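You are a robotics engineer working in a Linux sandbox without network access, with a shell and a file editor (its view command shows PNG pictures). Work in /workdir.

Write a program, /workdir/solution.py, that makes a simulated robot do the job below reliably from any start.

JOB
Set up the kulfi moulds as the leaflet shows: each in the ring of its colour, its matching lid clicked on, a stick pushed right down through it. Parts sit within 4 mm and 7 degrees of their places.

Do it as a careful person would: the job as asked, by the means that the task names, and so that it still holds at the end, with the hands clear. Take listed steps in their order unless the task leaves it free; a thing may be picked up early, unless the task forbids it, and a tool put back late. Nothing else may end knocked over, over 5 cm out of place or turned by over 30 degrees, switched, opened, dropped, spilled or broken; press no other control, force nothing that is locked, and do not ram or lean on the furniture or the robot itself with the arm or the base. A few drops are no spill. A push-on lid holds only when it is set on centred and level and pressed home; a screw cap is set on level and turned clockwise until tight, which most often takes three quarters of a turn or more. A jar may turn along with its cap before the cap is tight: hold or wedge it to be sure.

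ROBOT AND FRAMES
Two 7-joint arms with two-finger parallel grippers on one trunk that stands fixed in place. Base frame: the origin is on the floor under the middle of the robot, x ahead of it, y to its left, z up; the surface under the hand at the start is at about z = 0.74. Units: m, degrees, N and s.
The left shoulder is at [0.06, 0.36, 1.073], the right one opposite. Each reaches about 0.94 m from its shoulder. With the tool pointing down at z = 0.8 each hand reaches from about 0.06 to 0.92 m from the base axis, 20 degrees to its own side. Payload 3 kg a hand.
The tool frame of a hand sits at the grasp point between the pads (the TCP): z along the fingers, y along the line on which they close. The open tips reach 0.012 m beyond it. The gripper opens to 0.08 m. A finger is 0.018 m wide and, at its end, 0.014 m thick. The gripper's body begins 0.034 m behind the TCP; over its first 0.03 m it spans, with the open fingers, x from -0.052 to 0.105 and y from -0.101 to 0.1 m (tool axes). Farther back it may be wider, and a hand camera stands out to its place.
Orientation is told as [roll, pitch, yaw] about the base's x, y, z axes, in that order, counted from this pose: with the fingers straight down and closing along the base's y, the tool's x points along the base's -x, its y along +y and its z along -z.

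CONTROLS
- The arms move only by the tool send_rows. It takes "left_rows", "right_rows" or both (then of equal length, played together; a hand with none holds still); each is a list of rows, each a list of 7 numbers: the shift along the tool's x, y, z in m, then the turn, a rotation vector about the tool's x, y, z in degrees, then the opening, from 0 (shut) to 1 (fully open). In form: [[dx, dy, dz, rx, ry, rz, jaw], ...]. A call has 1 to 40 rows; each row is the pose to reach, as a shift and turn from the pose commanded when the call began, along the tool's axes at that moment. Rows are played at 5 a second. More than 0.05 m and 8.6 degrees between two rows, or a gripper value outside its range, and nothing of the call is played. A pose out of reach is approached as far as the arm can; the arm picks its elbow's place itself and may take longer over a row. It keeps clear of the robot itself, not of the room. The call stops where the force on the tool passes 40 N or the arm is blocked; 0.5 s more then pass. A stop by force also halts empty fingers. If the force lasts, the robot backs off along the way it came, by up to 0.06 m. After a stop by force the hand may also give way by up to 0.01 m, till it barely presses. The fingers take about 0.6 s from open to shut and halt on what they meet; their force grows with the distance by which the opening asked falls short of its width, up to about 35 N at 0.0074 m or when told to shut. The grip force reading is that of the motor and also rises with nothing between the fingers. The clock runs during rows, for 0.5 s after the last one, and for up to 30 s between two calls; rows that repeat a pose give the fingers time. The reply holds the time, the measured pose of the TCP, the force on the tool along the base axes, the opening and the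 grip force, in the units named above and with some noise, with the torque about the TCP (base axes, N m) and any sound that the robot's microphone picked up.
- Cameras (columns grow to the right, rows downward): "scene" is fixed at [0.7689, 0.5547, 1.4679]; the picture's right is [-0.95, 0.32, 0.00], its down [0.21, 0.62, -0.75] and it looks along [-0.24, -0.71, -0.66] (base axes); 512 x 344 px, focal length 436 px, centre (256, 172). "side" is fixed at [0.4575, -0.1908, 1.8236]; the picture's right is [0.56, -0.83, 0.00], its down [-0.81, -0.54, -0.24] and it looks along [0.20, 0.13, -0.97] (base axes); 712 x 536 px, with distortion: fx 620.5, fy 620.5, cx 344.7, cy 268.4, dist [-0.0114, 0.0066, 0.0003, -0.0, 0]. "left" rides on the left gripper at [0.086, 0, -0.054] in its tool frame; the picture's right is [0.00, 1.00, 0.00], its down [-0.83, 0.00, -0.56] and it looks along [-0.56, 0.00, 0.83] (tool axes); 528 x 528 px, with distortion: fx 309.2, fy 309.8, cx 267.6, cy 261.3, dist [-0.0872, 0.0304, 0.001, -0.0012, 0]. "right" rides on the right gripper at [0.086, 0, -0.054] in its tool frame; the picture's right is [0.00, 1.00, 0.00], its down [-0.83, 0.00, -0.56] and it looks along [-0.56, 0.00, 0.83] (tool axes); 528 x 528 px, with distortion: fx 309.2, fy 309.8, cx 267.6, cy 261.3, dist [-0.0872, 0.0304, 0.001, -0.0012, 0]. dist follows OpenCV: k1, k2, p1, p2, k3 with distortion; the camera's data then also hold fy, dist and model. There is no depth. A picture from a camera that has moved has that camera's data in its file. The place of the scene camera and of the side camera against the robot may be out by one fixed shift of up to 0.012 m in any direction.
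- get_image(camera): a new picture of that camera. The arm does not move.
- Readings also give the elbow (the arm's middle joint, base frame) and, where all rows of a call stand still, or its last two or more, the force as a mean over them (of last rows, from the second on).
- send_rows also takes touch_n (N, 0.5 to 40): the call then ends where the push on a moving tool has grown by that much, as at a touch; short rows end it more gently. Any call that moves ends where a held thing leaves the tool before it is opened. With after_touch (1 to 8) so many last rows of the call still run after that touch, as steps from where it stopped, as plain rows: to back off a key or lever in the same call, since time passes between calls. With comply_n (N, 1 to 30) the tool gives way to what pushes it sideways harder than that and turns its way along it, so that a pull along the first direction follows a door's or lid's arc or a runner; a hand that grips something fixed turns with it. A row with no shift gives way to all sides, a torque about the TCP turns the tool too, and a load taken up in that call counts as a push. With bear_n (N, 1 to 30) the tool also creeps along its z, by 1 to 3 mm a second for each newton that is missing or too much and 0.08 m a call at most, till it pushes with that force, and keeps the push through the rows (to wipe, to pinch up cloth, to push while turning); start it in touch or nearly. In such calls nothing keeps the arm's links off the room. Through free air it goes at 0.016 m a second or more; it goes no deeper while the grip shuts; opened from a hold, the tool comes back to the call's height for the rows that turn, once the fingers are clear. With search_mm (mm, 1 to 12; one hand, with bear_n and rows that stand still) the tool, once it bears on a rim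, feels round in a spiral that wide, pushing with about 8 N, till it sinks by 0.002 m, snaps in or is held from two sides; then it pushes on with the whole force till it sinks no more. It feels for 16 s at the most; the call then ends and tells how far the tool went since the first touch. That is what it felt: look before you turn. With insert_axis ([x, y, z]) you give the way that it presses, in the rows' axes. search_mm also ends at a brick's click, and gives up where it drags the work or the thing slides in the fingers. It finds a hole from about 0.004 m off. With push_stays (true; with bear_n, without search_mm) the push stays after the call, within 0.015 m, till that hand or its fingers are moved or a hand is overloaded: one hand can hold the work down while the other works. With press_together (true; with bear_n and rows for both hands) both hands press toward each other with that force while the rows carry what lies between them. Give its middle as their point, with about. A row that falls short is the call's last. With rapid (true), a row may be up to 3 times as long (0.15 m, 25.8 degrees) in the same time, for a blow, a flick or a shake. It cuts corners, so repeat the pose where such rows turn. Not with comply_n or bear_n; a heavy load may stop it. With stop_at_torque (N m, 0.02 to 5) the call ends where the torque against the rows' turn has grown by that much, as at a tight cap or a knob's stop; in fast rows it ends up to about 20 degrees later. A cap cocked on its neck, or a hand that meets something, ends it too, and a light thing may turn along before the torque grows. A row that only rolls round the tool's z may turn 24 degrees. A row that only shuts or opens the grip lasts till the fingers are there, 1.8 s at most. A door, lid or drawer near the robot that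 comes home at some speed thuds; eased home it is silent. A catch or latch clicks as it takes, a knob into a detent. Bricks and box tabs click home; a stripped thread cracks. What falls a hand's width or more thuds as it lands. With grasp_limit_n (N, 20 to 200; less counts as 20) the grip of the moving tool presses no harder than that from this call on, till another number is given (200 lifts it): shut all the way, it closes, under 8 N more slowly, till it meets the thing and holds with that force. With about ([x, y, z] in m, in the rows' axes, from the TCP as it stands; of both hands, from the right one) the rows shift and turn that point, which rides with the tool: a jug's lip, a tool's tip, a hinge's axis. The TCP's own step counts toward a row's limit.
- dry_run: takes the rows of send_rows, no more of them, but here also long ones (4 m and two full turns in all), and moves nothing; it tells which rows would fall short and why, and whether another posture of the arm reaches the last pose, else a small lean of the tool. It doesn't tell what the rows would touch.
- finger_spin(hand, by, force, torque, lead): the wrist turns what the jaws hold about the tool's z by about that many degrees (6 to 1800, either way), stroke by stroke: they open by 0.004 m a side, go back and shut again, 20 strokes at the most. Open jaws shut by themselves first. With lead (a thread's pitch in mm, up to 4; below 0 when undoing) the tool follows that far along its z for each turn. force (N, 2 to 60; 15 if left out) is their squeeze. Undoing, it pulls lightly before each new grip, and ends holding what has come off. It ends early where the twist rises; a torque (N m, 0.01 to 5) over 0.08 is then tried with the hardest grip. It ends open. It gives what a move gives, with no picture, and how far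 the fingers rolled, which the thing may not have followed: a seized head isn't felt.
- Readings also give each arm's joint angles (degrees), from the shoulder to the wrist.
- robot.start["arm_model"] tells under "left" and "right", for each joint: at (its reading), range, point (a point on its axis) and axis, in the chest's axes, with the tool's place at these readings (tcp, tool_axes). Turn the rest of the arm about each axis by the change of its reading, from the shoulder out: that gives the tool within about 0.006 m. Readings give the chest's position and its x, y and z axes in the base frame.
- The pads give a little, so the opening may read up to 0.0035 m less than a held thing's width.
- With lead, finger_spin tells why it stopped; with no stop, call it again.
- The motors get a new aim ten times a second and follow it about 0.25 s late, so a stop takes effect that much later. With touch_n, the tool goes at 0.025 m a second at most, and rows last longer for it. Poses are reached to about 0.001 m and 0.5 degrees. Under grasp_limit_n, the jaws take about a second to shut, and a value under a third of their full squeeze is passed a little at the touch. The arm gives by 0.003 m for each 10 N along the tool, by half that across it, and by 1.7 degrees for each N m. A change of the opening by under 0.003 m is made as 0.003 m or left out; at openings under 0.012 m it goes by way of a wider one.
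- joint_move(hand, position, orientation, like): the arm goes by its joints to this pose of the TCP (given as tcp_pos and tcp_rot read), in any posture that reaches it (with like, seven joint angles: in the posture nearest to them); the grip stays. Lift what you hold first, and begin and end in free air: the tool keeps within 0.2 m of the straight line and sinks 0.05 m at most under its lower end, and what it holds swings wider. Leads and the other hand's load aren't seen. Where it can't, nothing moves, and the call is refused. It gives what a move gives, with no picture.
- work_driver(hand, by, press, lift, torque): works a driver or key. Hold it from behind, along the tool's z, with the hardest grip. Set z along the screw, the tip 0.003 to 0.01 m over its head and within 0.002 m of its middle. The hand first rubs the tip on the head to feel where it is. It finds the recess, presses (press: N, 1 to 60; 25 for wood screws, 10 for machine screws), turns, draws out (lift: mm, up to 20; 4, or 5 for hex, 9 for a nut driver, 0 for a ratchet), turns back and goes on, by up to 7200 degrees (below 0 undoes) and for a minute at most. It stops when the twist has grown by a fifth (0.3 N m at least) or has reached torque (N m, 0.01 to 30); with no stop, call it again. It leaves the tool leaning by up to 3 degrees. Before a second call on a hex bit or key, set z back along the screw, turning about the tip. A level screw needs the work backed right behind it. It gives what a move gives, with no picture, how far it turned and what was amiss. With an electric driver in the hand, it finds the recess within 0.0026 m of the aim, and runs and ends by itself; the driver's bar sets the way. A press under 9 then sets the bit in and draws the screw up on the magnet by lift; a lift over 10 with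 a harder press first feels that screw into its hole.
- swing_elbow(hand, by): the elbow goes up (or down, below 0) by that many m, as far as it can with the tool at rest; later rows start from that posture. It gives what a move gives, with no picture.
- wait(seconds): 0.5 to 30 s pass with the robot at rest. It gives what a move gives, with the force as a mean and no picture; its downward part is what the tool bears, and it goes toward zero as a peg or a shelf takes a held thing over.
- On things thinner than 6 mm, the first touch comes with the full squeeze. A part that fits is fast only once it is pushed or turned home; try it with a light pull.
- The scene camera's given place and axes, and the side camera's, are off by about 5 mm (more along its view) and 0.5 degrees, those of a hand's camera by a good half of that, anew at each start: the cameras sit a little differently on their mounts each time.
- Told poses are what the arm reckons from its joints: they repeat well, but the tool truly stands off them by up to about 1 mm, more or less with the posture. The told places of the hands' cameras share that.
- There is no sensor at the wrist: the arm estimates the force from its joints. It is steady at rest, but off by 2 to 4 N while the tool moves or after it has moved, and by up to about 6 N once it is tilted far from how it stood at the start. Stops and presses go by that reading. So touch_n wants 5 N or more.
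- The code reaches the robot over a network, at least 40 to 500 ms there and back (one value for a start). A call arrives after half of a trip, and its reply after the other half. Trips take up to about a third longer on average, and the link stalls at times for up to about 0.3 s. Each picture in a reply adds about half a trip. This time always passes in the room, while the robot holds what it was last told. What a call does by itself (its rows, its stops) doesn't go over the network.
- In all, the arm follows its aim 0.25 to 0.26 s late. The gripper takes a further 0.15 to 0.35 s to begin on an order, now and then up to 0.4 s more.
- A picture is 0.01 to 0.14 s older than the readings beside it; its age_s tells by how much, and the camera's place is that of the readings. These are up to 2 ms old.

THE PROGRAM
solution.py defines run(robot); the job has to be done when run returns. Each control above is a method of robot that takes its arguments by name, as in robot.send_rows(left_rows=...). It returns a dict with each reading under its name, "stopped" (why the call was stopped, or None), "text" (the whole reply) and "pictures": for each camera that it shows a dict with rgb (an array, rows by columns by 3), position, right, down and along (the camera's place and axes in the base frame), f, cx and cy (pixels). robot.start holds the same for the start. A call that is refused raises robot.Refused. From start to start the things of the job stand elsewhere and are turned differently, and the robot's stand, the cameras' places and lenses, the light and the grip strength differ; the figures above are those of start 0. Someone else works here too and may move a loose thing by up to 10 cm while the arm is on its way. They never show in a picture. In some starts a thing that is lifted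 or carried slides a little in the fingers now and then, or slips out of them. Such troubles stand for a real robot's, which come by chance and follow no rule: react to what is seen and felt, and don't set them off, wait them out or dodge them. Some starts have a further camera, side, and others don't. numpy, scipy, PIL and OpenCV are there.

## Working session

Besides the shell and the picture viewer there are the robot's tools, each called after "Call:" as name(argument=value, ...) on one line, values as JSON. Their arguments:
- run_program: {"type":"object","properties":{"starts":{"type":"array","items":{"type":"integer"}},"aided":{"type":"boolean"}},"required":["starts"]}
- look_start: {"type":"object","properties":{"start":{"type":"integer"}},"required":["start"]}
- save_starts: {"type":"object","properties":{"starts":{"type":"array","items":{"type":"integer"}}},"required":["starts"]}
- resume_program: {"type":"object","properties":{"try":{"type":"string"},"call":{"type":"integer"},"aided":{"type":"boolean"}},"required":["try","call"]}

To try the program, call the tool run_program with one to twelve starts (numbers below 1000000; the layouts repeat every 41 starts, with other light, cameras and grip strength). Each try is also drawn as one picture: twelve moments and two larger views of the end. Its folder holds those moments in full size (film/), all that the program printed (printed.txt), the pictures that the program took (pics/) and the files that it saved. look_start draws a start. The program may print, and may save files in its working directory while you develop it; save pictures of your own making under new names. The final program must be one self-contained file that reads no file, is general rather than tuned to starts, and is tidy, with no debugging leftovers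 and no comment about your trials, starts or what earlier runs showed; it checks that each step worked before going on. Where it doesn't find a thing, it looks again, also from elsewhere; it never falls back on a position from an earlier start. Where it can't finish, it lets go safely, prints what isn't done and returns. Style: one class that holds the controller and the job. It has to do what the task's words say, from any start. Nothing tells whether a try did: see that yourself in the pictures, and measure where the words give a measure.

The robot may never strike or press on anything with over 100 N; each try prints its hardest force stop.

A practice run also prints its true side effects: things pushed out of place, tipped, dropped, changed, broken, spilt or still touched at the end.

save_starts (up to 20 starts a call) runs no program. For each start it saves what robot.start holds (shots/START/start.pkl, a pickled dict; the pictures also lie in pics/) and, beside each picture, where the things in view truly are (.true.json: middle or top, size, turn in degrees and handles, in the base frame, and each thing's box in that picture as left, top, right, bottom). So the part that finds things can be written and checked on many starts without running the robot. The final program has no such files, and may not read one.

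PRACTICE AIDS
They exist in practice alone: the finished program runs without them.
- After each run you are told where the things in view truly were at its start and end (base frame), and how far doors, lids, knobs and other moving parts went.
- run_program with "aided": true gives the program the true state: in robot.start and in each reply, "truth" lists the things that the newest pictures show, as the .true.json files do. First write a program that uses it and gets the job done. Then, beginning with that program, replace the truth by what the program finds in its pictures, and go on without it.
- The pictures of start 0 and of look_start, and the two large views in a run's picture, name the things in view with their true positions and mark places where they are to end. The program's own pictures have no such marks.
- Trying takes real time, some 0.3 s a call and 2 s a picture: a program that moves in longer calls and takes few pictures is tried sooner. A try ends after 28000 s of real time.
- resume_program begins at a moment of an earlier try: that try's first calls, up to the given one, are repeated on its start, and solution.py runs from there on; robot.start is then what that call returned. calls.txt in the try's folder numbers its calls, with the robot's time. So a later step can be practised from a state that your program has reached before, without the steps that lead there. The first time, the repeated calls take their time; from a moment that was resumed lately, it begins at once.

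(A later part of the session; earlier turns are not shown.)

```bash
cd /workdir; cat src/b_see.py
```

```text
class KulfiJob:
    """The robot's controller, what it knows of the scene, and the job."""

    def __init__(self, robot):
        self.robot = robot
        self.reading = robot.start
        self.arms = {hand: self.describe_arm(hand) for hand in HANDS}
        self.balance = {}
        self.rack = None
        self.order = []
        self.fixtures = []
        self.holder_yaw = 0.0
        self.parts = []
        self.side_views = []

    def describe_arm(self, hand):
        """The arm's dimensions from its model, and the state kept for its hand."""
        model = self.robot.start["arm_model"][hand]
        points, tcp = np.array(model["point"]), np.array(model["tcp"])
        along = np.array(model["tool_axes"][2])
        wrist = tcp - points[5]
        return SimpleNamespace(
            shoulder=points[1] + self.robot.start["chest position"],
            span=np.linalg.norm(points[3] - points[1]) + np.linalg.norm(points[4] - points[3]),
            length=wrist @ along, offset=np.linalg.norm(np.cross(wrist, along)),
            side=1.0 if hand == "left" else -1.0, roll_range=model["range"][6],
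            yaw=0.0, opening=FULL_OPENING, squeeze=200, parked=False, held=None, grasp=None, grip=None, setbacks=0,
            mounts=[], camera_error=np.zeros(6))

    # ---------------------------------------------------------------- pictures

    def look(self, camera):
        return self.make_view(camera, self.robot.get_image(camera=camera)["pictures"][camera])

    def make_view(self, camera, picture):
        """Prepares a picture: colour masks, edge features, hidden pixels and the camera's pose."""
        image = cv2.GaussianBlur(picture["rgb"].astype(np.float32), (0, 0), 0.7)
        image = (image * self.white_balance(camera, image)).astype(np.float32)
        hue, saturation, value = cv2.split(cv2.cvtColor(image, cv2.COLOR_RGB2HSV))
        hue = (hue + 105.0) % 360.0 - 105.0
        masks = {colour: (hue > low) & (hue < high) & (saturation > least) & (value > 8)
                 for colour, (low, high, least) in HUES.items()}
        reddish = hue + 40.0 * saturation > 25.0
        masks["red"] &= reddish
        masks["pink"] &= ~reddish
        wood = (hue > 24) & (hue < 38) & (saturation > 0.3) & (saturation < 0.6)
        red, green, blue = cv2.split(image)
        hidden = np.ones(hue.shape, np.float32)
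        hidden[5:-5, 5:-5] = 0.0
        view = SimpleNamespace(
            told=(np.array(picture["position"], float),
                  np.array([picture["right"], picture["down"], picture["along"]], float).T),
            focal=np.array([picture["f"], picture.get("fy", picture["f"])]),
            centre=np.array([picture["cx"], picture["cy"]]),
            distortion=np.array(picture.get("dist", np.zeros(5)), float),
            masks={colour: mask.astype(np.float32) for colour, mask in masks.items()},
            features=cv2.merge([red - green, green - blue, (red + green + blue) / 4.5])
            * np.float32(110.0 / np.median(value)),
            value=value / np.median(value[wood] if wood.sum() > 1000 else value), hidden=hidden)
        view.position, view.axes = view.told
        if camera in HANDS:
            self.mount_view(camera, view)
        return view

    def white_balance(self, camera, image):
        """Channel gains that give the board its usual colour, taken once for each camera."""
        if camera not in self.balance:
            hue, saturation, _ = cv2.split(cv2.cvtColor(image, cv2.COLOR_RGB2HSV))
            wood = image[(hue > 18) & (hue < 40) & (saturation > 0.3) & (saturation < 0.66)]
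            if len(wood) < 0.03 * hue.size:
                return np.ones(3)
            self.balance[camera] = WOOD_RGB / np.median(wood / wood[:, 1:2], axis=0)
        return self.balance[camera]

    def mount_view(self, hand, view):
        """Gives a hand camera's view its corrected pose and the tool's, and hides the fingers."""
        arm = self.arms[hand]
        position, axes = self.measured(hand)
        arm.mounts.append(np.column_stack([axes.T @ view.axes, axes.T @ (view.position - position)]))
        mount = np.mean(arm.mounts, axis=0)
        view.tool = view.axes @ mount[:, :3].T
        view.tcp = view.position - view.tool @ mount[:, 3]
        view.position, view.axes = self.true_camera(view, arm.camera_error)
        if arm.held:
            self.carry_along(hand, view.tcp, view.tool)
        corners = [np.array(list(itertools.product(*zip(*box))))
                   for box in finger_boxes(self.reading[hand + "_grip_width"])]
        corners.append(np.array(list(itertools.product((-0.02, 0.02), (-0.1, 0.1), (-0.06, -0.036)))))
        fingers = painted(view, [view.tcp + box @ view.tool.T for box in corners], grow=3)
        view.hidden = np.maximum(view.hidden, fingers)

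    @staticmethod
    def true_camera(view, error):
        position, axes = view.told
        return position + axes @ error[:3], axes @ turned(error[3:])

    # ---------------------------------------------------------------- the rack

    @staticmethod
    def ring_centres(rack):
        """The six rings' centres for a rack pose [x, y, yaw]."""
        return (np.append(rack[:2], PLATE) + RING_SLOTS[:, :1] * heading(rack[2])
                + RING_SLOTS[:, 1:] * heading(rack[2] + 90.0))

    def seat(self, part):
        """Where the foot of a part belongs."""
        return np.append(self.ring_centres(self.rack)[part.ring, :2], SHAPES[part.kind].seat)

    def spot_rack(self, views):
        """Seeks the grid of six coloured rings, and reads each ring's colour."""
        cell = 0.003
        xs, ys = (np.arange(low, high, cell) for low, high in WORK_SPACE.T[:2])
        plane = np.stack(np.broadcast_arrays(xs[:, None], ys, PLATE), axis=-1)
        distance = cell * np.hypot(*np.mgrid[-12:13, -12:13])
        band, hole = np.abs(distance - 0.026) < 0.004, distance < 0.016
        kernel = (band / band.sum() - hole / hole.sum()).astype(np.float32)
        ringness = np.zeros((len(COLOURS),) + plane.shape[:2], np.float32)
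        for view in views:
            pixels = project(view, plane)
            for layer, colour in zip(ringness, COLOURS):
                np.maximum(layer, cv2.filter2D(sample(view.masks[colour], pixels), -1, kernel), out=layer)
        any_ring, best = ringness.max(axis=0), (0.0, None, None)
        for yaw in np.arange(-90.0, 90.0, 3.0):
            slots = np.round(self.ring_centres([0.0, 0.0, yaw])[:, :2] / cell).astype(int)
            total = sum(np.roll(any_ring, -slot, axis=(0, 1)) for slot in slots) / len(slots)
            i, j = np.unravel_index(total.argmax(), total.shape)
            if total[i, j] > best[0]:
                best = (total[i, j], np.array([xs[i], ys[j], yaw]), slots + [i, j])
        if best[0] < 0.45:
            return False
        self.rack = best[1]
        if not self.order:
            shares = ringness[:, best[2][:, 0], best[2][:, 1]].T
            self.order = [COLOURS[k] for k in linear_sum_assignment(shares, maximize=True)[1]]
        return True

    def fit_rack(self, views, reaches, camera_error=None):
        """Refines the rack's pose on the rings' edges; given a camera error, refines that too."""
        centre = np.append(self.rack[:2], PLATE)
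        rings = [circle(ring, UP, RING_RADIUS, 40) for ring in self.ring_centres(self.rack)]

        def pixels(view, ring, x):
            if camera_error is not None:
                view.position, view.axes = self.true_camera(view, camera_error + x[5:])
            return project(view, centre + [x[0], x[1], 0.0] + (ring - centre) @ turned(x[2:5]).T)

        def marks(x):
            return [(view, loop_normals(pixels(view, ring, x)), colour,
                     lambda x, view=view, ring=ring: pixels(view, ring, x))
                    for view in views for ring, colour in zip(rings, self.order)]

        spread = [0.01, 0.01, 0.0003, 0.0003, 0.05] + [0.003] * 3 + [0.005] * 3
        x, support = fit_edges(marks, spread[:5] if camera_error is None else spread, reaches)
        if support < 0.45:
            return False
        self.rack = self.rack + [x[0], x[1], np.degrees(x[4])]
        if camera_error is not None:
            camera_error += x[5:]
        return True

    # ---------------------------------------------------------------- the parts

    def in_state(self, *states):
        return [part for part in self.parts if part.state in states]

    def unblocked(self, view, part):
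        """The view with the parts hidden that are held or may stand before this one."""
        def distance(other):
            ends = other.foot, other.foot + SHAPES[other.kind].length * other.axis
            return np.linalg.norm(max(ends, key=lambda end: end[2]) - view.position)

        return without(view, [other for other in self.in_state("loose", "held", "set") if other.name != part.name and (
            other.state == "held" or part.foot is not None and other.kind != "stick"
            and distance(other) < distance(part) and np.linalg.norm(middle(other) - middle(part)) > 0.03)])

    def unexplained(self, view, part, states=("set",)):
        """Like unblocked, with the part's ring and other parts of its colour hidden too."""
        view = without(self.unblocked(view, part), [other for other in self.in_state(*states)
                                                    if other.colour == part.colour and other.name != part.name])
        for centre, colour in zip(self.ring_centres(self.rack), self.order):
            if colour == part.colour:
                ring = (painted(view, [circle(centre, UP, RING_RADIUS + 0.002)], 2)
                        - painted(view, [circle(centre, UP, RING_RADIUS - 0.014)]))
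                view.hidden = np.maximum(view.hidden, ring)
        return view

    def locate_standing(self, views, part, near=np.inf):
        """Seeks a mould or lid that stands on the board; where it is found, notes its pose."""
        best, best_score, tried = None, 0.62, []
        rival_kind = "lid" if part.kind == "mould" else "mould"
        for view in views:
            view = self.unexplained(view, changed(part, foot=None))
            for pixel in patches(view, part.colour):
                guess = stand_on_patch(view, part, pixel)
                if (near < np.inf and np.linalg.norm(guess.foot - part.foot) > near
                        or any(np.linalg.norm(guess.foot - foot) < 0.003 for foot in tried)):
                    continue
                tried.append(guess.foot)
                open_views = [self.unexplained(other, guess) for other in views]
                score = agreement(open_views, guess)
                if score > best_score and score > agreement(
                        open_views, stand_on_patch(view, changed(part, kind=rival_kind), pixel)):
                    best, best_score = guess, score
        return best is not None and self.note(
            part, fit_loose([self.unblocked(view, best) for view in views], best, 0.008), 0.4)

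    @staticmethod
    def note(part, fitted, least_support):
        """Takes over the pose of a fit that enough edges support."""
        if fitted.support < least_support:
            return False
        part.foot, part.axis = fitted.foot, fitted.axis
        if part.state == "lost":
            part.state = "loose"
        return True

    def patch_guesses(self, views, part):
        """Poses of any attitude in which a mould or lid explains patches seen in several views."""
        known = ("loose", "set")
        sightings = [[(view, pixel) for pixel in patches(self.unexplained(view, changed(part, foot=None), known),
                                                         part.colour)] for view in views]
        pairs = [pair for lists in itertools.combinations(sightings, 2) for pair in itertools.product(*lists)]
        centres, axes, half = [], directions(70), SHAPES[part.kind].length / 2.0
        for centre, miss in sorted(map(triangulate, pairs), key=lambda found: found[1]):
            if miss > 0.008 or not in_work_space(centre) or any(np.linalg.norm(centre - old) < 0.03 for old in centres):
                continue
            centres.append(centre)
            guesses = [changed(part, foot=centre - half * axis, axis=axis) for axis in axes]
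            open_views = [self.unexplained(view, guesses[0], known) for view in views]
            scores = np.array([agreement(open_views, guess) for guess in guesses])
            for _ in range(2):
                if scores.max() > 0.2:
                    guess = guesses[scores.argmax()]
                    scores[np.abs(axes @ guess.axis) > 0.7] = 0.0
                    climbed = [climb(open_views, start) for start in (guess, reversed_part(guess))]
                    yield from (guess for guess in climbed if agreement(open_views, guess) > 0.5)

    def doubt(self, part):
        """What speaks against a supposed stick: that it floats, or lies within the rack or a fixture."""
        if part.kind != "stick":
            return 0.0
        buried = np.maximum(*column_offsets(middle(part)[None], self.obstacles([]))).min() < -0.003
        return 0.12 * (lowest(part) > BOARD + 0.004) + 0.3 * buried

    def locate_tumbled(self, views, part, place):
        """Seeks a part in any attitude, at any height; where it is found, notes its pose."""
        if part.kind == "stick":
            blank = changed(part, foot=None)
            guesses = stick_guesses([self.unexplained(view, blank, ("loose", "set")) for view in views], part, place)
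        else:
            guesses = self.patch_guesses(views, part)
        fits = [fit_part([self.unblocked(view, guess) for view in views], guess,
                         0.006 * np.eye(3), 0.1 * crosswise(guess.axis)) for guess in guesses]
        fits = [changed(fit, support=fit.support - self.doubt(fit)) for fit in fits if lowest(fit) > TABLE - 0.005]
        return bool(fits) and self.note(part, max(fits, key=lambda fit: fit.support + 0.05 * fit.axis[2]), 0.5)

    def spot_standing_sticks(self, views):
        """The upright sticks, outside the rack, that several views agree on."""
        cell, shape = 0.002, SHAPES["stick"]
        xs, ys = (np.arange(centre - 0.3, centre + 0.3, cell) for centre in self.rack[:2])
        votes, voters = np.zeros((len(xs), len(ys))), np.zeros((len(xs), len(ys)))
        for view in views:
            lines = thin_lines(view)
            for share in [*np.linspace(0.35, 0.96, 7), 1.06, 1.12]:
                level = np.stack(np.broadcast_arrays(xs[:, None], ys, BOARD + share * shape.length), axis=-1)
                pixels = project(view, level)
                shown = 1.0 - sample(view.hidden, pixels, outside=1.0)
                votes += shown * sample(lines, pixels) * (1.0 if share < 1.0 else -1.0)
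                voters += shown * (share < 1.0)
        score, sticks = cv2.GaussianBlur(votes / (voters + 5.0), (0, 0), 0.7), []
        for centre in self.ring_centres(self.rack):
            score[np.hypot(xs[:, None] - centre[0], ys - centre[1]) < RING_PITCH * 0.75] = 0.0
        while len(sticks) < len(COLOURS) and score.max() > 0.3:
            i, j = np.unravel_index(score.argmax(), score.shape)
            score[np.hypot(xs[:, None] - xs[i], ys - ys[j]) < 0.028] = 0.0
            guess = SimpleNamespace(kind="stick", colour="bamboo", foot=np.array([xs[i], ys[j], BOARD]), axis=UP)
            stick = fit_standing_stick(views, guess, 0.003)
            if stick.support > 0.45 and (not self.fixtures or clearance(stick, self.fixtures[:1]) < -0.004):
                sticks.append(stick)
        return sticks
```

```bash
cd /workdir; cat src/c_move.py
```

```text
    # ---------------------------------------------------------------- motion

    def measured(self, hand):
        """The tool's position, and its axes as columns."""
        turn = Rotation.from_euler("xyz", self.reading[hand + "_tcp_rot"], degrees=True)
        return np.array(self.reading[hand + "_tcp_pos"]), turn.as_matrix() @ TOOL_DOWN

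    def pose(self, hand):
        position, axes = self.measured(hand)
        yaw = bearing(axes[:, 1]) - 90.0
        yaw += 360.0 * round((self.arms[hand].yaw - yaw) / 360.0)
        return np.array([*position, yaw, np.degrees(np.arctan2(axes[:, 2] @ heading(yaw), -axes[2, 2]))])

    def height(self, hand):
        return self.reading[hand + "_tcp_pos"][2]

    def push(self, hand):
        """The upward force on the tool."""
        return self.reading[hand + "_contact_force"][2]

    def send(self, hand, rows, **options):
        """Plays rows of shift and turn, and tells whether they were stopped."""
        arm = self.arms[hand]
        rows = [[*map(float, row), arm.opening / FULL_OPENING] for row in rows]
        self.reading = self.robot.send_rows(**{hand + "_rows": rows}, **options)
        arm.yaw = self.pose(hand)[3]
        for holder in HANDS:
            if self.arms[holder].held:
                self.carry_along(holder, *self.measured(holder))
                self.check_hold(holder)
        return bool(self.reading["stopped"])

    def carry_along(self, hand, position, axes):
        """Places the held part according to a pose of the tool."""
        arm = self.arms[hand]
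        arm.held.foot, arm.held.axis = position + axes @ arm.grip[0], axes @ arm.grip[1]

    def note_grip(self, hand, part, position, axes):
        """Takes over how a held part was seen to lie, with the tool in some pose."""
        self.arms[hand].grip = ((part.foot - position) @ axes, part.axis @ axes)
        self.carry_along(hand, position, axes)

    def check_hold(self, hand):
        arm = self.arms[hand]
        if (self.reading[hand + "_grip_width"] < 0.5 * arm.grasp.hold.width
                or "left the tool" in (self.reading["stopped"] or "")):
            part, arm.held = arm.held, None
            part.state = "lost"
            raise RuntimeError(f"the {part.name} slipped out of the fingers")

    def follow(self, hand, way, step=0.035, **options):
        """Moves through free air along some poses, and checks that the last one is reached."""
        poses = [self.pose(hand)]
        for goal in way:
            change = goal - poses[-1]
            count = max(np.linalg.norm(change[:3]) / step, np.linalg.norm(change[3:]) / 8.0, 1.0)
            poses.extend(np.linspace(poses[-1], goal, int(np.ceil(count)) + 1)[1:])
        poses = poses[1:] + poses[-1:]
        while poses:
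            (position, axes), start = self.measured(hand), self.pose(hand)
            batch = list(itertools.takewhile(lambda pose: np.abs(pose - start)[3:].sum() < 130.0, poses[:40]))
            poses = poses[len(batch):]
            if self.send(hand, [[*(axes.T @ (pose[:3] - position)),
                                 *Rotation.from_matrix(axes.T @ tool_axes(pose)).as_rotvec(degrees=True)]
                                for pose in batch], grasp_limit_n=self.arms[hand].squeeze, **options):
                raise RuntimeError("the arm was stopped on its way")
        miss = self.pose(hand) - way[-1]
        if np.linalg.norm(miss[:3]) > 0.005 or np.abs(miss[3:]).max() > 3.0:
            raise RuntimeError("the arm fell short")

    def shift(self, hand, vector, step=0.005, **options):
        """Shifts the commanded pose without turning it, and tells whether that was stopped."""
        count = int(np.clip(np.ceil(np.linalg.norm(vector) / step), 1, 38))
        local = self.measured(hand)[1].T @ vector
        shares = np.minimum(np.arange(1, count + 3) / count, 1.0)
        return self.send(hand, [[*(share * local), 0.0, 0.0, 0.0] for share in shares], **options)

    def travel(self, hand, goal):
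        self.make_ready(hand)
        self.go_over(hand, goal)

    def make_ready(self, hand):
        """Takes the other hand out of the way, and this arm out of a twisted posture."""
        self.park(other_hand(hand))
        if self.twist(hand) > 60.0:
            self.park(hand)

    def twist(self, hand):
        """How far the upper arm is rolled out of its usual posture."""
        return abs(self.reading[hand + "_joint angles"][2])

    def park(self, hand):
        """Takes a hand to its own side, and its arm into the posture that it started in."""
        arm = self.arms[hand]
        if arm.parked:
            return
        place = np.array([0.40, 0.45 * arm.side, 1.05, 0.0, 0.0])
        try:
            self.go_over(hand, place)
        finally:
            if self.twist(hand) > 25.0 and self.height(hand) > 0.98:
                self.reading = self.robot.joint_move(hand=hand, position=place[:3].tolist(), orientation=[0.0, 0.0, 0.0],
                                                     like=list(self.robot.start[hand + "_joint angles"]))
                arm.yaw = 0.0
        arm.parked = True

    def go_over(self, hand, goal):
        """Goes up, across and down to a pose."""
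        self.arms[hand].parked = False
        start = self.pose(hand)
        change = goal - start
        count = int(np.ceil(max(np.linalg.norm(change[:2]) / 0.032, np.linalg.norm(change[3:]) / 7.5, 1.0)))
        way = np.linspace(start, goal, count + 1)
        height = max(self.clear_height(hand, pose) for pose in way)
        way[:, 2] = np.linspace(max(start[2], height), max(goal[2], height), count + 1)
        if way[0, 2] > start[2] + 0.004:
            self.follow(hand, [self.within_reach(hand, way[0])], step=0.025)
        self.follow(hand, [self.within_reach(hand, pose) for pose in way[1:]])
        if way[-1, 2] > goal[2] + 0.001:
            self.follow(hand, [self.within_reach(hand, goal)], step=0.025)

    def grip(self, part, grasp):
        """Shuts the fingers on a part, which lines up with them, and checks that they hold it."""
        hand, arm, hold = grasp.hand, self.arms[grasp.hand], grasp.hold
        arm.opening, arm.squeeze = 0.0, SHAPES[part.kind].squeeze
        for _ in range(3):
            self.send(hand, np.zeros((5, 6)), grasp_limit_n=arm.squeeze)
            if self.reading[hand + "_grasp_force"] > 14.0:
                break
        if abs(self.reading[hand + "_grip_width"] - hold.width) > min(0.005, 0.5 * hold.width):
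            self.release(hand, grasp_opening(grasp))
            self.shift(hand, LOW_HOVER * way_out(part, grasp), step=0.01)
            raise RuntimeError(f"the fingers did not close on the {part.name}")
        arm.held, arm.grasp, arm.grip = part, grasp, pinched(part, *self.measured(hand))
        part.state, part.jammed, arm.setbacks = "held", False, 0

    def release(self, hand, opening):
        arm = self.arms[hand]
        if arm.held:
            arm.held.state, arm.held = "loose", None
        arm.opening = opening
        for _ in range(3):
            self.send(hand, np.zeros((3, 6)))
            if self.reading[hand + "_grip_width"] > opening - 0.002:
                return

    def unload(self, hand, slack):
        """Eases off till the tool barely presses."""
        for _ in range(4):
            excess = self.push(hand) - slack - 2.0
            if excess < 2.0:
                return
            self.shift(hand, ARM_GIVE * excess * UP, step=0.004)

    # ---------------------------------------------------------------- planning

    def stretch(self, hand, pose):
        """How far a pose takes the wrist from the shoulder, less the arm's full span."""
        arm, along = self.arms[hand], tool_axes(pose)[:, 2]
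        reach = pose[:3] - arm.length * along - arm.shoulder
        return np.linalg.norm(reach - arm.offset * unit(reach - (reach @ along) * along)) - arm.span

    def within_reach(self, hand, pose):
        """The pose, drawn toward the shoulder as far as needed."""
        inward = unit((self.arms[hand].shoulder - pose[:3]) * [1.0, 1.0, 0.0])
        for _ in range(3):
            pose = shifted(pose, inward * max(self.stretch(hand, pose) + SPARE_REACH, 0.0))
        return pose

    def facing(self, hand, point):
        """The yaw from a shoulder to a point."""
        return bearing(point[:2] - self.arms[hand].shoulder[:2])

    def obstacles(self, parts):
        """Some parts, the fixtures and the rack as columns."""
        rack = [] if self.rack is None else [[*self.rack, *RACK_HALF_SIZE, 0.0, PLATE]]
        return [column for part in parts for column in columns(part)] + self.fixtures + rack + [FLOOR]

    def neighbours(self, part):
        """The other parts that stand or lie somewhere."""
        return [other for other in self.in_state("loose", "set") if other.name != part.name]

    def clear_height(self, hand, pose):
        """The least height at which the hand and its load pass safely over all beneath a pose."""
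        arm = self.arms[hand]
        points = pose[:3] + hand_points(round(max(arm.opening, self.reading[hand + "_grip_width"]), 2)) @ tool_axes(pose).T
        if arm.held:
            load = pose[:3] + np.vstack(solid_points(arm.held.kind, *arm.grip, 12)) @ tool_axes(pose).T
            points = np.vstack([points, load - 0.5 * SHAPES[arm.held.kind].top.depths[0] * UP])
        beside, above = column_offsets(points, self.obstacles(self.in_state("loose", "set")))
        over_moulds = points[:, 2].min() - BOARD - SHAPES["mould"].length
        return pose[2] + TRAVEL_GAP - min(above[beside < TRAVEL_GAP].min(), over_moulds)

    def pose_cost(self, hand, pose, opening, rise, parts, movable=()):
        """How awkward a working pose among some parts is, to be reached by the way rise.

        Also returns those of the movable parts that would have to make room first.
        """
        arm = self.arms[hand]
        spare = -max(self.stretch(hand, pose), self.stretch(hand, shifted(pose, rise)))
        roll = arm.side * (pose[3] - self.facing(hand, pose))
        margin = 12.0 + 1.2 * abs(pose[4] * np.sin(np.radians(roll)))
        if spare < SPARE_REACH or not arm.roll_range[0] + margin < roll < arm.roll_range[1] - margin:
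            return np.inf, []
        points = pose[:3] + hand_points(opening) @ tool_axes(pose).T
        if points[hand_points(opening)[:, 2] < -0.04, 2].min() < BOARD + 0.008:
            return np.inf, []
        beside, above = column_offsets(points, self.obstacles(parts))
        gaps = np.hypot(np.maximum(beside, 0.0), np.maximum(above, 0.0)).min(axis=0)
        owners = [part for part in parts for _ in SHAPES[part.kind].pieces]
        blockers = {part.name: part for part, gap in zip(owners, gaps) if gap < 0.0035 and part.name in movable}
        gap = np.delete(gaps, [k for k, part in enumerate(owners) if part.name in blockers]).min()
        if gap < 0.002:
            return np.inf, []
        return ((0.012 / min(gap, 0.016)) ** 2 + max(0.0, 0.035 - spare) / 0.01 + abs(roll) / 120.0
                + DETOUR_COST * len(blockers), list(blockers.values()))

    def grasp_cost(self, part, grasp, movable=()):
        """The pose cost of a grasp, and for a fallen part that of swinging it into other things.

        For a fallen stick, the fingertips may touch what it lies on.
        """
        pose, parts = grasp_pose(part, grasp), self.neighbours(part)
        cost, blockers = self.pose_cost(grasp.hand, shifted(pose, 0.005 * UP * (grasp.hold is SHAPES["stick"].base)),
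                                        grasp_opening(grasp), HOVER * way_out(part, grasp), parts, movable)
        if cost < np.inf and grasp.hold is SHAPES[part.kind].base:
            tool = pose[:3], tool_axes(pose)
            others = self.obstacles([other for other in parts if all(other is not blocker for blocker in blockers)])
            squeeze = min(clearance(part, others), 0.002) - clearance(carried(part, pinched(part, *tool), *tool), others)
            cost += max(squeeze, 0.0) / 0.001 if squeeze < 0.005 else np.inf
        return cost, blockers

    def best_placing(self, hand, part, grip):
        """The cost and yaw of the easiest way to set a gripped part in its place."""
        shape = SHAPES[part.kind]
        parts = [other for other in self.neighbours(part) if other.state != "set" or other.ring != part.ring]
        return min((self.pose_cost(hand, holding_pose(grip, self.seat(part), yaw), shape.top.release,
                                   shape.rise * UP, parts)[0] + abs(yaw - self.arms[hand].yaw) / 240.0, yaw)
                   for yaw in YAWS)

    def grasps(self, part):
        """The ways to take a part, each with a cost for how it lies in the fingers then.

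        Fingers that shut aslant on a stick may do so aside of it, and so sweep it out into the open.
        """
        shape, upright = SHAPES[part.kind], lean(part.axis) < 20.0
        holds = [(shape.top, shape.top.depths[0])] + [(shape.base, depth) for depth in shape.base.depths if not upright]
        ends = [part, reversed_part(part)] if part.kind == "stick" and not upright else [part]
        yaws = YAWS if upright else YAWS + bearing(part.axis) % 10.0
        for (hold, depth), end, yaw, tilt in itertools.product(holds, ends, yaws, TILTS):
            axis = end.axis @ tool_axes([0.0, 0.0, 0.0, yaw, tilt])
            twist, grasp = np.degrees(np.arcsin(abs(axis[1]))), SimpleNamespace(
                hold=hold, depth=depth, yaw=yaw, tilt=tilt, aside=0.0, pitch=pitch(axis), reverse=end is not part)
            cost = abs(tilt) / 8.0 + (twist / 15.0) ** 2
            if hold is shape.top:
                fits = twist < 12.0 and abs(grasp.pitch) < 30.0
                cost += 2.0 * np.sin(np.radians(yaw - self.holder_yaw)) ** 4 * (part.kind == "stick")
            else:
                fits = twist < 35.0 and abs(grasp.pitch) > 56.0 and clears_palm(end, grasp)
                cost += HAND_OVER_COST + DETOUR_COST * (grasp.pitch < 0.0) + 0.7 * hold.depths.index(depth)
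            asides = (0.0, 0.011, -0.011, 0.022, -0.022) if part.kind == "stick" and twist > 12.0 else (0.0,)
            for aside, (hand, arm) in itertools.product(asides, self.arms.items()) if fits else ():
                yield changed(grasp, hand=hand, aside=aside,
                              cost=cost + abs(aside) / 0.01 + 0.7 * arm.parked + abs(yaw - arm.yaw) / 240.0)

    def plan(self, part, movable):
        """Chooses the grasp that makes taking and setting a part easiest, and names what is in its way."""
        @functools.lru_cache(maxsize=None)
        def placing(hand, angle):
            return min(self.best_placing(hand, part, top_grip(part.kind, angle))[0], DETOUR_COST)

        best, least = None, np.inf
        for grasp in sorted(self.grasps(part), key=lambda grasp: grasp.cost):
            if grasp.cost + 1.0 > least:
                break
            cost, blockers = self.grasp_cost(reversed_part(part) if grasp.reverse else part, grasp, movable)
            cost += grasp.cost
            if cost < least and grasp.hold is SHAPES[part.kind].top:
                cost += placing(grasp.hand, round(grasp.pitch / 3.5) * 3.5)
            if cost < least:
                best, least = changed(grasp, blockers=blockers), cost
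        return best

    def drag_ways(self, part):
        """The level ways along which a part can slide to a freer place, the best first."""
        centre = middle(part)
        room = functools.partial(clearance, part, self.obstacles(self.neighbours(part)))

        def worth(way):
            remoteness = min(np.linalg.norm((centre + way - arm.shoulder)[:2]) for arm in self.arms.values())
            return min(room(way), 0.06) - 0.1 * np.linalg.norm(way) - 0.3 * max(abs(remoteness - 0.55) - 0.12, 0.0)

        ways = [length * heading(bearing(part.axis) + angle) for angle in (0, 8, -8, 20, -20, 45, -45, 90)
                for length in (0.03, -0.03, 0.06, -0.06, 0.10, -0.10, 0.15, -0.15)]
        rolls = part.kind != "lid" and abs(part.axis[2]) < 0.9
        here = np.zeros(3)
        return sorted((way for way in ways if (not rolls or abs(np.cross(way, part.axis)[2]) < 0.022)
                       and worth(way) > worth(here) - 0.008
                       and all(room(share * way) > min(room(here), 0.0) - 0.004 for share in np.linspace(0.1, 1.0, 10))),
                      key=worth, reverse=True)

    def plan_drag(self, part):
        """Chooses a hand, a pose in which its shut fingertips press on a part, and the way to draw it."""
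        parts, starts = self.neighbours(part), []
        for hand, spot, yaw, tilt in itertools.product(HANDS, pressing_spots(part), YAWS, TILTS):
            pose = np.array([*spot, yaw, tilt])
            pose[:3] -= tool_axes(pose) @ [np.clip(tilt / 2000.0, -0.007, 0.007), 0.0, FINGERTIP]
            cost = self.pose_cost(hand, pose, 0.0, LOW_HOVER * UP, parts)[0] + abs(tilt) / 8.0
            if cost < np.inf:
                starts.append((cost, hand, pose))
        starts.sort(key=lambda start: start[0])
        for way, (_, hand, pose) in itertools.product(self.drag_ways(part)[:12], starts[:80]):
            if all(self.pose_cost(hand, shifted(pose, share * way), 0.0, LOW_HOVER * UP, parts)[0] < np.inf
                   for share in np.linspace(1.0, 0.125, 8)):
                return hand, pose, way
        return None
```

```bash
cd /workdir; cat src/d_job.py
```

```text
    # ---------------------------------------------------------------- finding things

    def look_at(self, hand, point, yaw, tilt=-12.0, height=0.30):
        """Takes a picture with the point in the clear part of the hand camera's view."""
        pose = np.array([point[0], point[1], BOARD + height, yaw, tilt])
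        pose[:3] -= heading(yaw) * (height * np.tan(np.radians(20.0 + tilt)) - 0.086)
        if not self.arms[hand].held:
            self.arms[hand].opening = FULL_OPENING
        self.travel(hand, pose)
        return self.look(hand)

    def look_round(self, hand, point, turn=0.0):
        """Takes pictures of a place from three sides."""
        facing, side = self.facing(hand, point) + turn, self.arms[hand].side
        stops = [(facing + side * yaw, height) for yaw, height in ((-100.0, 0.19), (-20.0, 0.23), (60.0, 0.19))]
        if abs(stops[0][0] - self.arms[hand].yaw) > abs(stops[-1][0] - self.arms[hand].yaw):
            stops.reverse()
        return [self.look_at(hand, point, yaw, 0.0, height) for yaw, height in stops]

    def nearer_hand(self, point):
        return self.holder() or min(HANDS, key=lambda hand: np.linalg.norm(point[:2] - self.arms[hand].shoulder[:2])
                                    + 0.08 * self.arms[hand].parked)

    def find_rack(self, views):
        """Seeks the rack in the given views, and then from above several places."""
        places = [np.array([0.68, y]) for y in (0.0, -0.25, 0.25, -0.45, 0.45)]
        while not self.spot_rack(views):
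            if not places:
                raise RuntimeError("the rack was not found")
            views = [self.look_at(self.nearer_hand(places[0]), places.pop(0), 0.0)]

    def measure_rack(self, hand, camera_error=None):
        """Measures the rack from three sides; given a camera error, refines that too."""
        for turn in (0.0, 20.0, -20.0):
            views = self.look_round(hand, self.rack, turn)
            if self.fit_rack([without(view, self.in_state("held", "set")) for view in views],
                             (12, 8, 4, 3, 2, 2), camera_error):
                for view in views:
                    view.position, view.axes = self.true_camera(view, self.arms[hand].camera_error)
                return views
            self.find_rack(views)
        raise RuntimeError("the rack's rings could not be made out")

    def survey(self):
        """Finds the rack and all parts, and how both hand cameras really sit."""
        self.find_rack([self.make_view(hand, self.robot.start["pictures"][hand]) for hand in HANDS])
        self.parts = [SimpleNamespace(name=f"{colour} ring's {kind}", kind=kind, ring=ring, state="lost", steps=0,
                                      colour="bamboo" if kind == "stick" else colour, foot=None, axis=UP, jammed=False,
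                                      stuck_at=None)
                      for kind in SHAPES for ring, colour in enumerate(self.order)]
        views = []
        for hand in reversed(HANDS):
            views += self.measure_rack(hand, self.arms[hand].camera_error)
            views += [self.look_at(hand, self.rack[:2] + [ahead, 0.22 * self.arms[hand].side], 0.0)
                      for ahead in (0.12, -0.01)]
        self.note_sticks(views)
        for part in self.parts * 2:
            if part.kind != "stick" and part.state == "lost":
                self.locate_standing(views, part)

    def note_sticks(self, views):
        """Hands the standing sticks that are not known yet to the rings that need one."""
        known = [part for part in self.in_state("loose") if part.kind == "stick"]
        found = sorted((stick for stick in self.spot_standing_sticks(views) if all(
            np.linalg.norm(middle(stick) - middle(part)) > 0.015 for part in known)), key=lambda stick: stick.foot[1])
        for part, stick in zip([part for part in self.in_state("lost") if part.kind == "stick"], found):
            self.note(part, stick, 0.0)
        found = sorted(found + known, key=lambda stick: stick.foot[1])
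        if len(found) > 3 and not self.fixtures:
            first, last = found[0].foot, found[-1].foot
            self.holder_yaw = yaw = bearing(last - first) - 90.0
            centre = (first + last) / 2.0
            self.fixtures = [[*centre[:2], yaw, 0.014, 0.12, 0.0, BOARD + HOLDER_HEIGHT]] + [
                [*(centre + (0.185 + 0.024 * step) * heading(yaw))[:2], yaw, 0.1, 0.22, 0.0,
                 TABLE + 0.04 * (step + 1)] for step in range(7)]

    def search(self, part):
        """Looks for a lost part: where it was last, and then all over the table."""
        last = self.rack[:2] if part.foot is None else middle(part)[:2]
        places = sorted((self.rack[:2] + offset for offset in SEARCH_OFFSETS), key=lambda xy: np.linalg.norm(xy - last))
        for place in [last] + places:
            for _ in range(2):
                views = self.look_round(self.nearer_hand(place), place, 20.0 * (part.steps % 3 - 1))
                if part.kind == "stick":
                    self.note_sticks(views)
                if part.state == "lost" and not self.locate_tumbled(views, part, place):
                    break
                if np.linalg.norm(middle(part)[:2] - place) < 0.09:
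                    return
                place, part.state = middle(part)[:2], "lost"
        part.steps += MAX_STEPS // 3
        raise RuntimeError(f"the {part.name} was not found")

    def refresh(self, view, centre):
        """Checks the standing moulds and lids round a place against a view, and follows moved ones."""
        for part in self.in_state("loose"):
            if part.kind != "stick" and lean(part.axis) < 8.0 and np.linalg.norm(part.foot[:2] - centre[:2]) < 0.2:
                score, share = likeness(self.unexplained(view, part), part)
                if share > 0.6 and score < 0.45 and not self.locate_standing([view], part, 0.14) and score < 0.15:
                    part.state = "lost"

    def sight(self, hand, part):
        """Looks at a part from the hand that is about to take it; true if it is still where it was."""
        view, before = self.look(hand), middle(part)
        if part.state == "held":
            self.sight_offered(part, [*self.side_views, view])
        else:
            self.refresh(view, before)
            least = 0.25 if part.kind == "stick" and lean(part.axis) > 80.0 else 0.4
            if part.state != "lost" and not self.note(part, fit_loose([self.unblocked(view, part)], part, 0.004), least):
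                part.state = "lost"
        return part.state != "lost" and np.linalg.norm(middle(part) - before) < 0.012

    def sight_offered(self, part, views):
        """Measures how a part lies in one hand, from the other hand's views."""
        hand = self.holder()
        position, axes = self.measured(hand)
        shifts = [0.003 * axes[:, 0], 0.002 * axes[:, 1], 0.003 * axes[:, 2]]
        fitted = max((fit_part(views, changed(part, foot=part.foot + slide * part.axis), shifts,
                               [0.1 * axes[:, 1], 0.02 * np.cross(axes[:, 1], part.axis)], position, (16, 8, 4, 2, 2))
                      for slide in (0.0, 0.008, -0.008)), key=lambda fit: fit.support)
        if fitted.support < 0.35:
            raise RuntimeError(f"the {part.name} could not be made out in the other hand")
        self.note_grip(hand, fitted, position, axes)

    # ---------------------------------------------------------------- taking a part

    def fetch(self, part, waiting=()):
        """Takes a part and lifts it, after putting aside what is in the way."""
        movable = [other.name for other in self.neighbours(part)
                   if other.state == "loose" and other.kind != "stick" and other.name not in waiting]
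        for _ in range(8):
            if part.state == "lost":
                self.search(part)
                return
            grasp = self.plan(part, movable)
            if grasp is None:
                self.drag(part)
                return
            if grasp.blockers:
                self.fetch(grasp.blockers[0], [*waiting, part.name])
                self.put_aside()
                continue
            if grasp.reverse:
                part.foot, part.axis = reversed_part(part).foot, -part.axis
            self.make_ready(grasp.hand)
            if self.take(part, grasp):
                self.shift(grasp.hand, (0.04 if part.kind == "stick" else 0.015) * way_out(part, grasp), step=0.008)
                return
        raise RuntimeError(f"the {part.name} could not be approached")

    def take(self, part, grasp):
        """Brings the fingers round a part, looking twice on the way, and grips; false if things have changed."""
        hand = grasp.hand

        def clear():
            return self.sight(hand, part) and self.grasp_cost(part, grasp)[0] < np.inf

        def hovering(distance):
            return shifted(grasp_pose(part, grasp), distance * way_out(part, grasp))

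        self.arms[hand].opening = grasp_opening(grasp)
        self.go_over(hand, hovering(HOVER))
        if not clear():
            return False
        self.follow(hand, [hovering(LOW_HOVER)], step=0.015)
        if not clear():
            return False
        flat = grasp.hold is SHAPES["stick"].base and lean(part.axis) > 80.0
        goal, slack = hovering(-0.004 * flat)[:3], self.push(hand)
        if self.shift(hand, goal - self.measured(hand)[0], step=0.002 if flat else 0.004, touch_n=7.0):
            short = self.measured(hand)[0] - hovering(0.0)[:3]
            if np.linalg.norm(short) > (0.012 if flat else 0.006):
                self.shift(hand, LOW_HOVER * way_out(part, grasp), step=0.01)
                raise RuntimeError(f"the hand met something on its way to the {part.name}")
            self.unload(hand, slack)
            if flat:
                part.foot = part.foot + short[2] * UP
                self.shift(hand, -0.0015 * UP)
        self.grip(part, grasp)
        return True

    def drag(self, part):
        """Draws a part that cannot be gripped where it is into the open; else it waits till another is set."""
        plan = self.plan_drag(part)
        if plan is None:
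            part.stuck_at = len(self.in_state("set"))
            raise RuntimeError(f"no hand can get at the {part.name}")
        hand, pose, way = plan
        self.arms[hand].opening = 0.0
        self.travel(hand, shifted(pose, LOW_HOVER * UP))
        if self.shift(hand, -(LOW_HOVER + 0.004) * UP, step=0.004, touch_n=5.0) and self.height(hand) > pose[2] + 0.008:
            way = np.zeros(3)
        else:
            self.shift(hand, way, step=0.004, bear_n=5.0)
        self.shift(hand, LOW_HOVER * UP, step=0.01)
        part.foot, part.state = part.foot + way, "lost"

    def holder(self):
        """The hand that holds a part, if any."""
        return next((hand for hand in HANDS if self.arms[hand].held), None)

    def look_aslant(self, part, grasp):
        """Takes a picture of an offered part from beside the way on which the hand will come for it."""
        self.arms[grasp.hand].opening = FULL_OPENING
        yaw = grasp.yaw - 45.0 * self.arms[grasp.hand].side
        self.go_over(grasp.hand, np.array([*(middle(part) - 0.11 * heading(yaw) + 0.10 * UP), yaw, 28.0]))
        return self.look(grasp.hand)

    def hand_over(self):
        """Passes a part that is held by its base to the other hand, which takes it by its top end."""
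        giver, taker = self.holder(), other_hand(self.holder())
        arm = self.arms[giver]
        part, top, held_at = arm.held, SHAPES[arm.held.kind].top, pitch(arm.grip[1])
        wanted = min(TILTS, key=lambda angle: self.best_placing(taker, part, top_grip(part.kind, angle))[0]
                     + abs(angle) / 8.0 + max(0.0, 84.0 - held_at - angle, held_at + angle - 170.0))
        tilt = np.clip((held_at + wanted) / 2.0, 42.0, 85.0)
        self.travel(giver, np.array([*MEETING_POINT, -90.0 * arm.side, tilt]))
        grasp = SimpleNamespace(hand=taker, hold=top, depth=top.depths[0], yaw=90.0 * arm.side, tilt=tilt, aside=0.0)
        self.side_views = [self.look_aslant(part, grasp)]
        self.sight_offered(part, self.side_views)
        if not self.take(part, grasp):
            raise RuntimeError(f"the {part.name} has shifted in the fingers")
        arm.held = None
        self.release(giver, arm.grasp.hold.opening)
        self.shift(giver, -0.08 * self.measured(giver)[1][:, 2], step=0.01)
        self.park(giver)

    def put_aside(self):
        """Sets the held part, if any, down on a free spot of the table before the board."""
        hand = self.holder()
        if hand is None:
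            return
        arm, part = self.arms[hand], self.arms[hand].held
        others = [middle(other)[:2] for other in self.neighbours(part)]
        spot = min((self.rack[:2] + [-0.19, y] for y in np.arange(-0.36, 0.37, 0.03)),
                   key=lambda xy: abs(xy[1] - 0.12 * arm.side)
                   + 10.0 * max([0.14 - np.linalg.norm(xy - other) for other in others] + [0.0]))
        upright = arm.grasp.hold is SHAPES[part.kind].top
        tilt = pitch(arm.grip[1]) + 30.0 * (part.kind == "stick") if upright else min(arm.grasp.tilt, 14.0)
        pose = np.array([*spot, TABLE + 0.035, self.facing(hand, spot) - 90.0 * arm.side, tilt])
        load = carried(part, arm.grip, 0.0, tool_axes(pose))
        self.travel(hand, shifted(pose, -np.append(middle(load)[:2], lowest(load))))
        slack = self.push(hand)
        self.shift(hand, -0.04 * UP, step=0.004, touch_n=6.0)
        self.unload(hand, slack)
        self.release(hand, arm.grasp.hold.opening)
        self.shift(hand, 0.07 * UP, step=0.015)
        self.sight(hand, part)

    # ---------------------------------------------------------------- setting a part

    def beneath(self, part):
        """The part that this one goes onto or into, if any."""
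        index = [other.name for other in self.parts].index(part.name) - len(self.order)
        return self.parts[index] if index >= 0 else None

    def entry(self, part):
        """The middle of the opening at which a part's foot enters."""
        base = self.beneath(part)
        if base is None:
            return self.ring_centres(self.rack)[part.ring]
        return base.foot + SHAPES[base.kind].length * base.axis

    def feel_grip(self, hand, view, near):
        """Measures how the held part sits between the fingers.

        A stick's tip only stands out well enough to be used when it is near its opening.
        """
        arm, part = self.arms[hand], self.arms[hand].held
        across, closing, along = view.tool.T
        if part.kind == "stick":
            slid = changed(part, foot=part.foot - stick_slide(view, part) * part.axis)
            fitted = fit_part([view], slid, [0.0005 * closing], [0.005 * across], view.tcp, (6, 4, 2, 2))
            swing = turned(np.radians(stick_swing(view, fitted.foot) * near) * closing)
            fitted.foot, fitted.axis = view.tcp + swing @ (fitted.foot - view.tcp), swing @ fitted.axis
        else:
            fitted = max((fit_part([view], changed(part, foot=part.foot - slide * part.axis),
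                                   [0.001 * across, 0.0005 * closing, 0.003 * along], [0.04 * closing],
                                   view.tcp, (12, 8, 4, 2, 2))
                          for slide in np.arange(-0.007, arm.grasp.depth, 0.007)), key=lambda fit: fit.support)
        if fitted.support < 0.35:
            raise RuntimeError(f"the {part.name} could not be made out in the fingers")
        self.note_grip(hand, fitted, view.tcp, view.tool)

    def fit_seated(self, views, part):
        """Fits a part that stands in the rack, where it can only lean a little."""
        above = self.entry(part)[2] + 0.003 if part.kind == "stick" else PLATE + 0.012
        return fit_part([self.unblocked(view, part) for view in views], part, np.diag([0.001, 0.001, 0.0004]),
                        0.02 * np.eye(3)[:2], self.ring_centres(self.rack)[part.ring], (6, 4, 2, 2), above)

    def sight_entry(self, view, part):
        """Measures the opening for a held part; false if it is not where it was."""
        base = self.beneath(part)
        if base is None:
            return self.fit_rack([without(view, self.in_state("held", "set"))], (8, 4, 2, 2))
        return self.note(base, self.fit_seated([view], base), 0.4)

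    def line_up(self, hand, part):
        """Brings the held part upright just over its opening."""
        arm = self.arms[hand]
        yaw = self.best_placing(hand, part, arm.grip)[1]
        self.travel(hand, holding_pose(arm.grip, self.entry(part) + SHAPES[part.kind].hover * UP, yaw))
        view = self.look(hand)
        self.feel_grip(hand, view, near=False)
        if not self.sight_entry(view, part):
            self.inspect()
            raise RuntimeError(f"the place for the {part.name} was not as expected")
        for _ in range(4):
            self.follow(hand, [holding_pose(arm.grip, self.entry(part) + 0.007 * UP, yaw)], step=0.015)
            self.feel_grip(hand, self.look(hand), near=True)
            offset = (self.entry(part) - part.foot) * [1.0, 1.0, 0.0]
            if np.linalg.norm(offset) < 0.002 and lean(part.axis) < 2.0:
                if np.linalg.norm(offset) > 0.0004:
                    self.shift(hand, offset)
                return
        raise RuntimeError(f"the {part.name} could not be lined up")

    def snapped(self):
        return "snap" in self.reading.get("heard", "")

    def bear_down(self, hand, part, home, slack):
        """Presses step by step till a lid snaps or a stick stands on the bottom, with the tool at the height home."""
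        for _ in range(14):
            if part.kind == "lid" and self.snapped():
                break
            height, force = self.height(hand), self.push(hand)
            stopped = self.shift(hand, -np.clip(height - home - 0.002, 0.003, 0.045) * UP,
                                 step=0.001 if part.kind == "lid" else 0.004)
            stalled = height - self.height(hand) < 0.0008 and self.push(hand) > force + 2.0
            if stopped or self.push(hand) - slack > 31.0 or part.kind == "stick" and stalled and height < home + 0.003:
                break
        snapped, left = self.snapped(), self.height(hand) - home
        self.unload(hand, slack)
        if part.kind == "stick":
            return abs(left) < 0.003
        return snapped or part.state != "held" and abs(left) < 0.0017

    def install(self, hand, part):
        """Sets the held part in its place, presses it home and lets go."""
        shape = SHAPES[part.kind]
        self.line_up(hand, part)
        slack = self.push(hand)
        self.shift(hand, (shape.entered - 0.008 - part.foot[2]) * UP, step=0.004, touch_n=6.0)
        entered = part.foot[2] < shape.entered or self.snapped()
        if not entered or part.kind == "stick" and abs(stick_swing(self.look(hand), self.entry(part)) - 1.0) > 3.5:
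            self.shift(hand, (self.entry(part)[2] + 0.012 - part.foot[2]) * UP)
            raise RuntimeError(f"the {part.name} did not enter")
        home = part.kind == "mould" or self.bear_down(hand, part, self.height(hand) + shape.seat - part.foot[2], slack)
        self.release(hand, shape.top.release)
        self.shift(hand, 0.07 * UP, step=0.015)
        if not home:
            raise RuntimeError(f"the {part.name} is not surely home")
        if not self.sits([self.look(hand)], part):
            raise RuntimeError(f"the {part.name} was not seen in its place")

    def is_entered(self, part):
        """Whether a part stands upright in its own opening."""
        return (np.linalg.norm(part.foot[:2] - self.seat(part)[:2]) < 0.005 and lean(part.axis) < 8.0
                and part.foot[2] < SHAPES[part.kind].entered + 0.004)

    def press_home(self, part):
        """Presses on the top of a lid or stick that is in its opening, with the fingers shut."""
        top, length = part.foot + SHAPES[part.kind].length * part.axis, SHAPES[part.kind].length
        parts = [other for other in self.neighbours(part) if other.ring != part.ring]
        poses = [np.array([*(top + FINGERTIP * UP + 0.004 * heading(yaw) * (part.kind == "stick")), yaw, 0.0])
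                 for yaw in YAWS]
        hand, pose = min(itertools.product(HANDS, poses),
                         key=lambda way: self.pose_cost(*way, 0.0, 0.07 * UP, parts)[0] + 0.7 * self.arms[way[0]].parked)
        self.arms[hand].opening = 0.0
        self.travel(hand, shifted(pose, 0.03 * UP))
        home, slack = self.seat(part)[2] + length + FINGERTIP, self.push(hand)
        self.shift(hand, (home - 0.004 - self.height(hand)) * UP, step=0.004, touch_n=6.0)
        pressed = self.bear_down(hand, part, home, slack)
        self.shift(hand, 0.04 * UP, step=0.01)
        if not pressed:
            part.state, part.jammed = "lost", part.kind == "lid"
            raise RuntimeError(f"the {part.name} did not go home")
        part.foot, part.axis, part.state = self.seat(part), UP, "set"

    def sits(self, views, part):
        """Whether the views show a part in its place; it counts as set if so, and else as lost."""
        fitted = self.fit_seated(views, changed(part, foot=self.seat(part), axis=UP))
        offset = middle(fitted) - self.seat(part) - SHAPES[part.kind].length / 2.0 * UP
        good = np.linalg.norm(offset) < 0.004 and lean(fitted.axis) < 7.0 and self.note(part, fitted, 0.35)
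        part.state = "set" if good else "lost"
        return good

    # ---------------------------------------------------------------- the job

    def inspect(self):
        """Measures the rack anew, and checks the topmost part that was set in each ring."""
        views = self.measure_rack(self.nearer_hand(self.rack))
        for part in self.in_state("set"):
            part.foot = self.seat(part)
        for ring in range(len(self.order)):
            for part in reversed(self.in_state("set")):
                if part.ring == ring and self.sits(views, part):
                    break

    def next_part(self):
        """The part to see to: a lost one first, and else the next in the leaflet's order."""
        due = [part for part in self.in_state("lost", "loose", "held")
               if part.steps < MAX_STEPS and part.stuck_at != len(self.in_state("set"))]
        ready = [part for part in due if not self.beneath(part) or self.beneath(part).state == "set"]
        lost = [part for part in due if part.state == "lost" and not self.holder()]
        return (lost + ready + [None])[0]

    def advance(self, part):
        """Takes the next step that brings a part nearer to its place."""
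        hand = self.holder()
        arm = self.arms.get(hand)
        if arm and (arm.held is not part or arm.setbacks > 2):
            self.put_aside()
        elif part.state == "lost":
            self.search(part)
        elif part.state == "loose" and (not self.is_entered(part) or part.jammed):
            self.fetch(part)
        elif part.state == "loose" and part.kind == "mould":
            part.state = "set"
        elif part.state == "loose":
            self.press_home(part)
        elif arm.grasp.hold is SHAPES[part.kind].base and arm.grasp.pitch > 0.0:
            self.hand_over()
        elif arm.grasp.hold is SHAPES[part.kind].top and self.best_placing(hand, part, arm.grip)[0] < np.inf:
            self.install(hand, part)
        else:
            self.put_aside()

    def attempt(self, action, *arguments):
        """Carries out an action, and tells whether it went without a setback."""
        try:
            action(*arguments)
            return True
        except (RuntimeError, self.robot.Refused) as setback:
            print(f"Setback: {setback}")
            for arm in self.arms.values():
                arm.setbacks += 1
            return False

    def set_up(self):
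        """Works through the parts, and again after each inspection that finds something amiss."""
        for _ in range(3):
            while self.next_part():
                part = self.next_part()
                part.steps += 1
                self.attempt(self.advance, part)
            self.attempt(self.put_aside)
            if self.attempt(self.inspect) and not self.in_state("lost", "loose"):
                return
            for part in self.in_state("lost", "loose"):
                if part.steps:
                    part.state, part.steps, part.stuck_at = "lost", MAX_STEPS // 2, None

    def run(self):
        if self.attempt(self.survey) or self.attempt(self.survey):
            self.set_up()
        self.attempt(self.put_aside)
        for hand in HANDS:
            self.attempt(self.park, hand)
        missing = [part.name for part in self.parts if part.state != "set"] if self.parts else ["everything"]
        print("Not done: " + ", ".join(missing) if missing else "All six moulds are set up.")


def run(robot):
    KulfiJob(robot).run()
```

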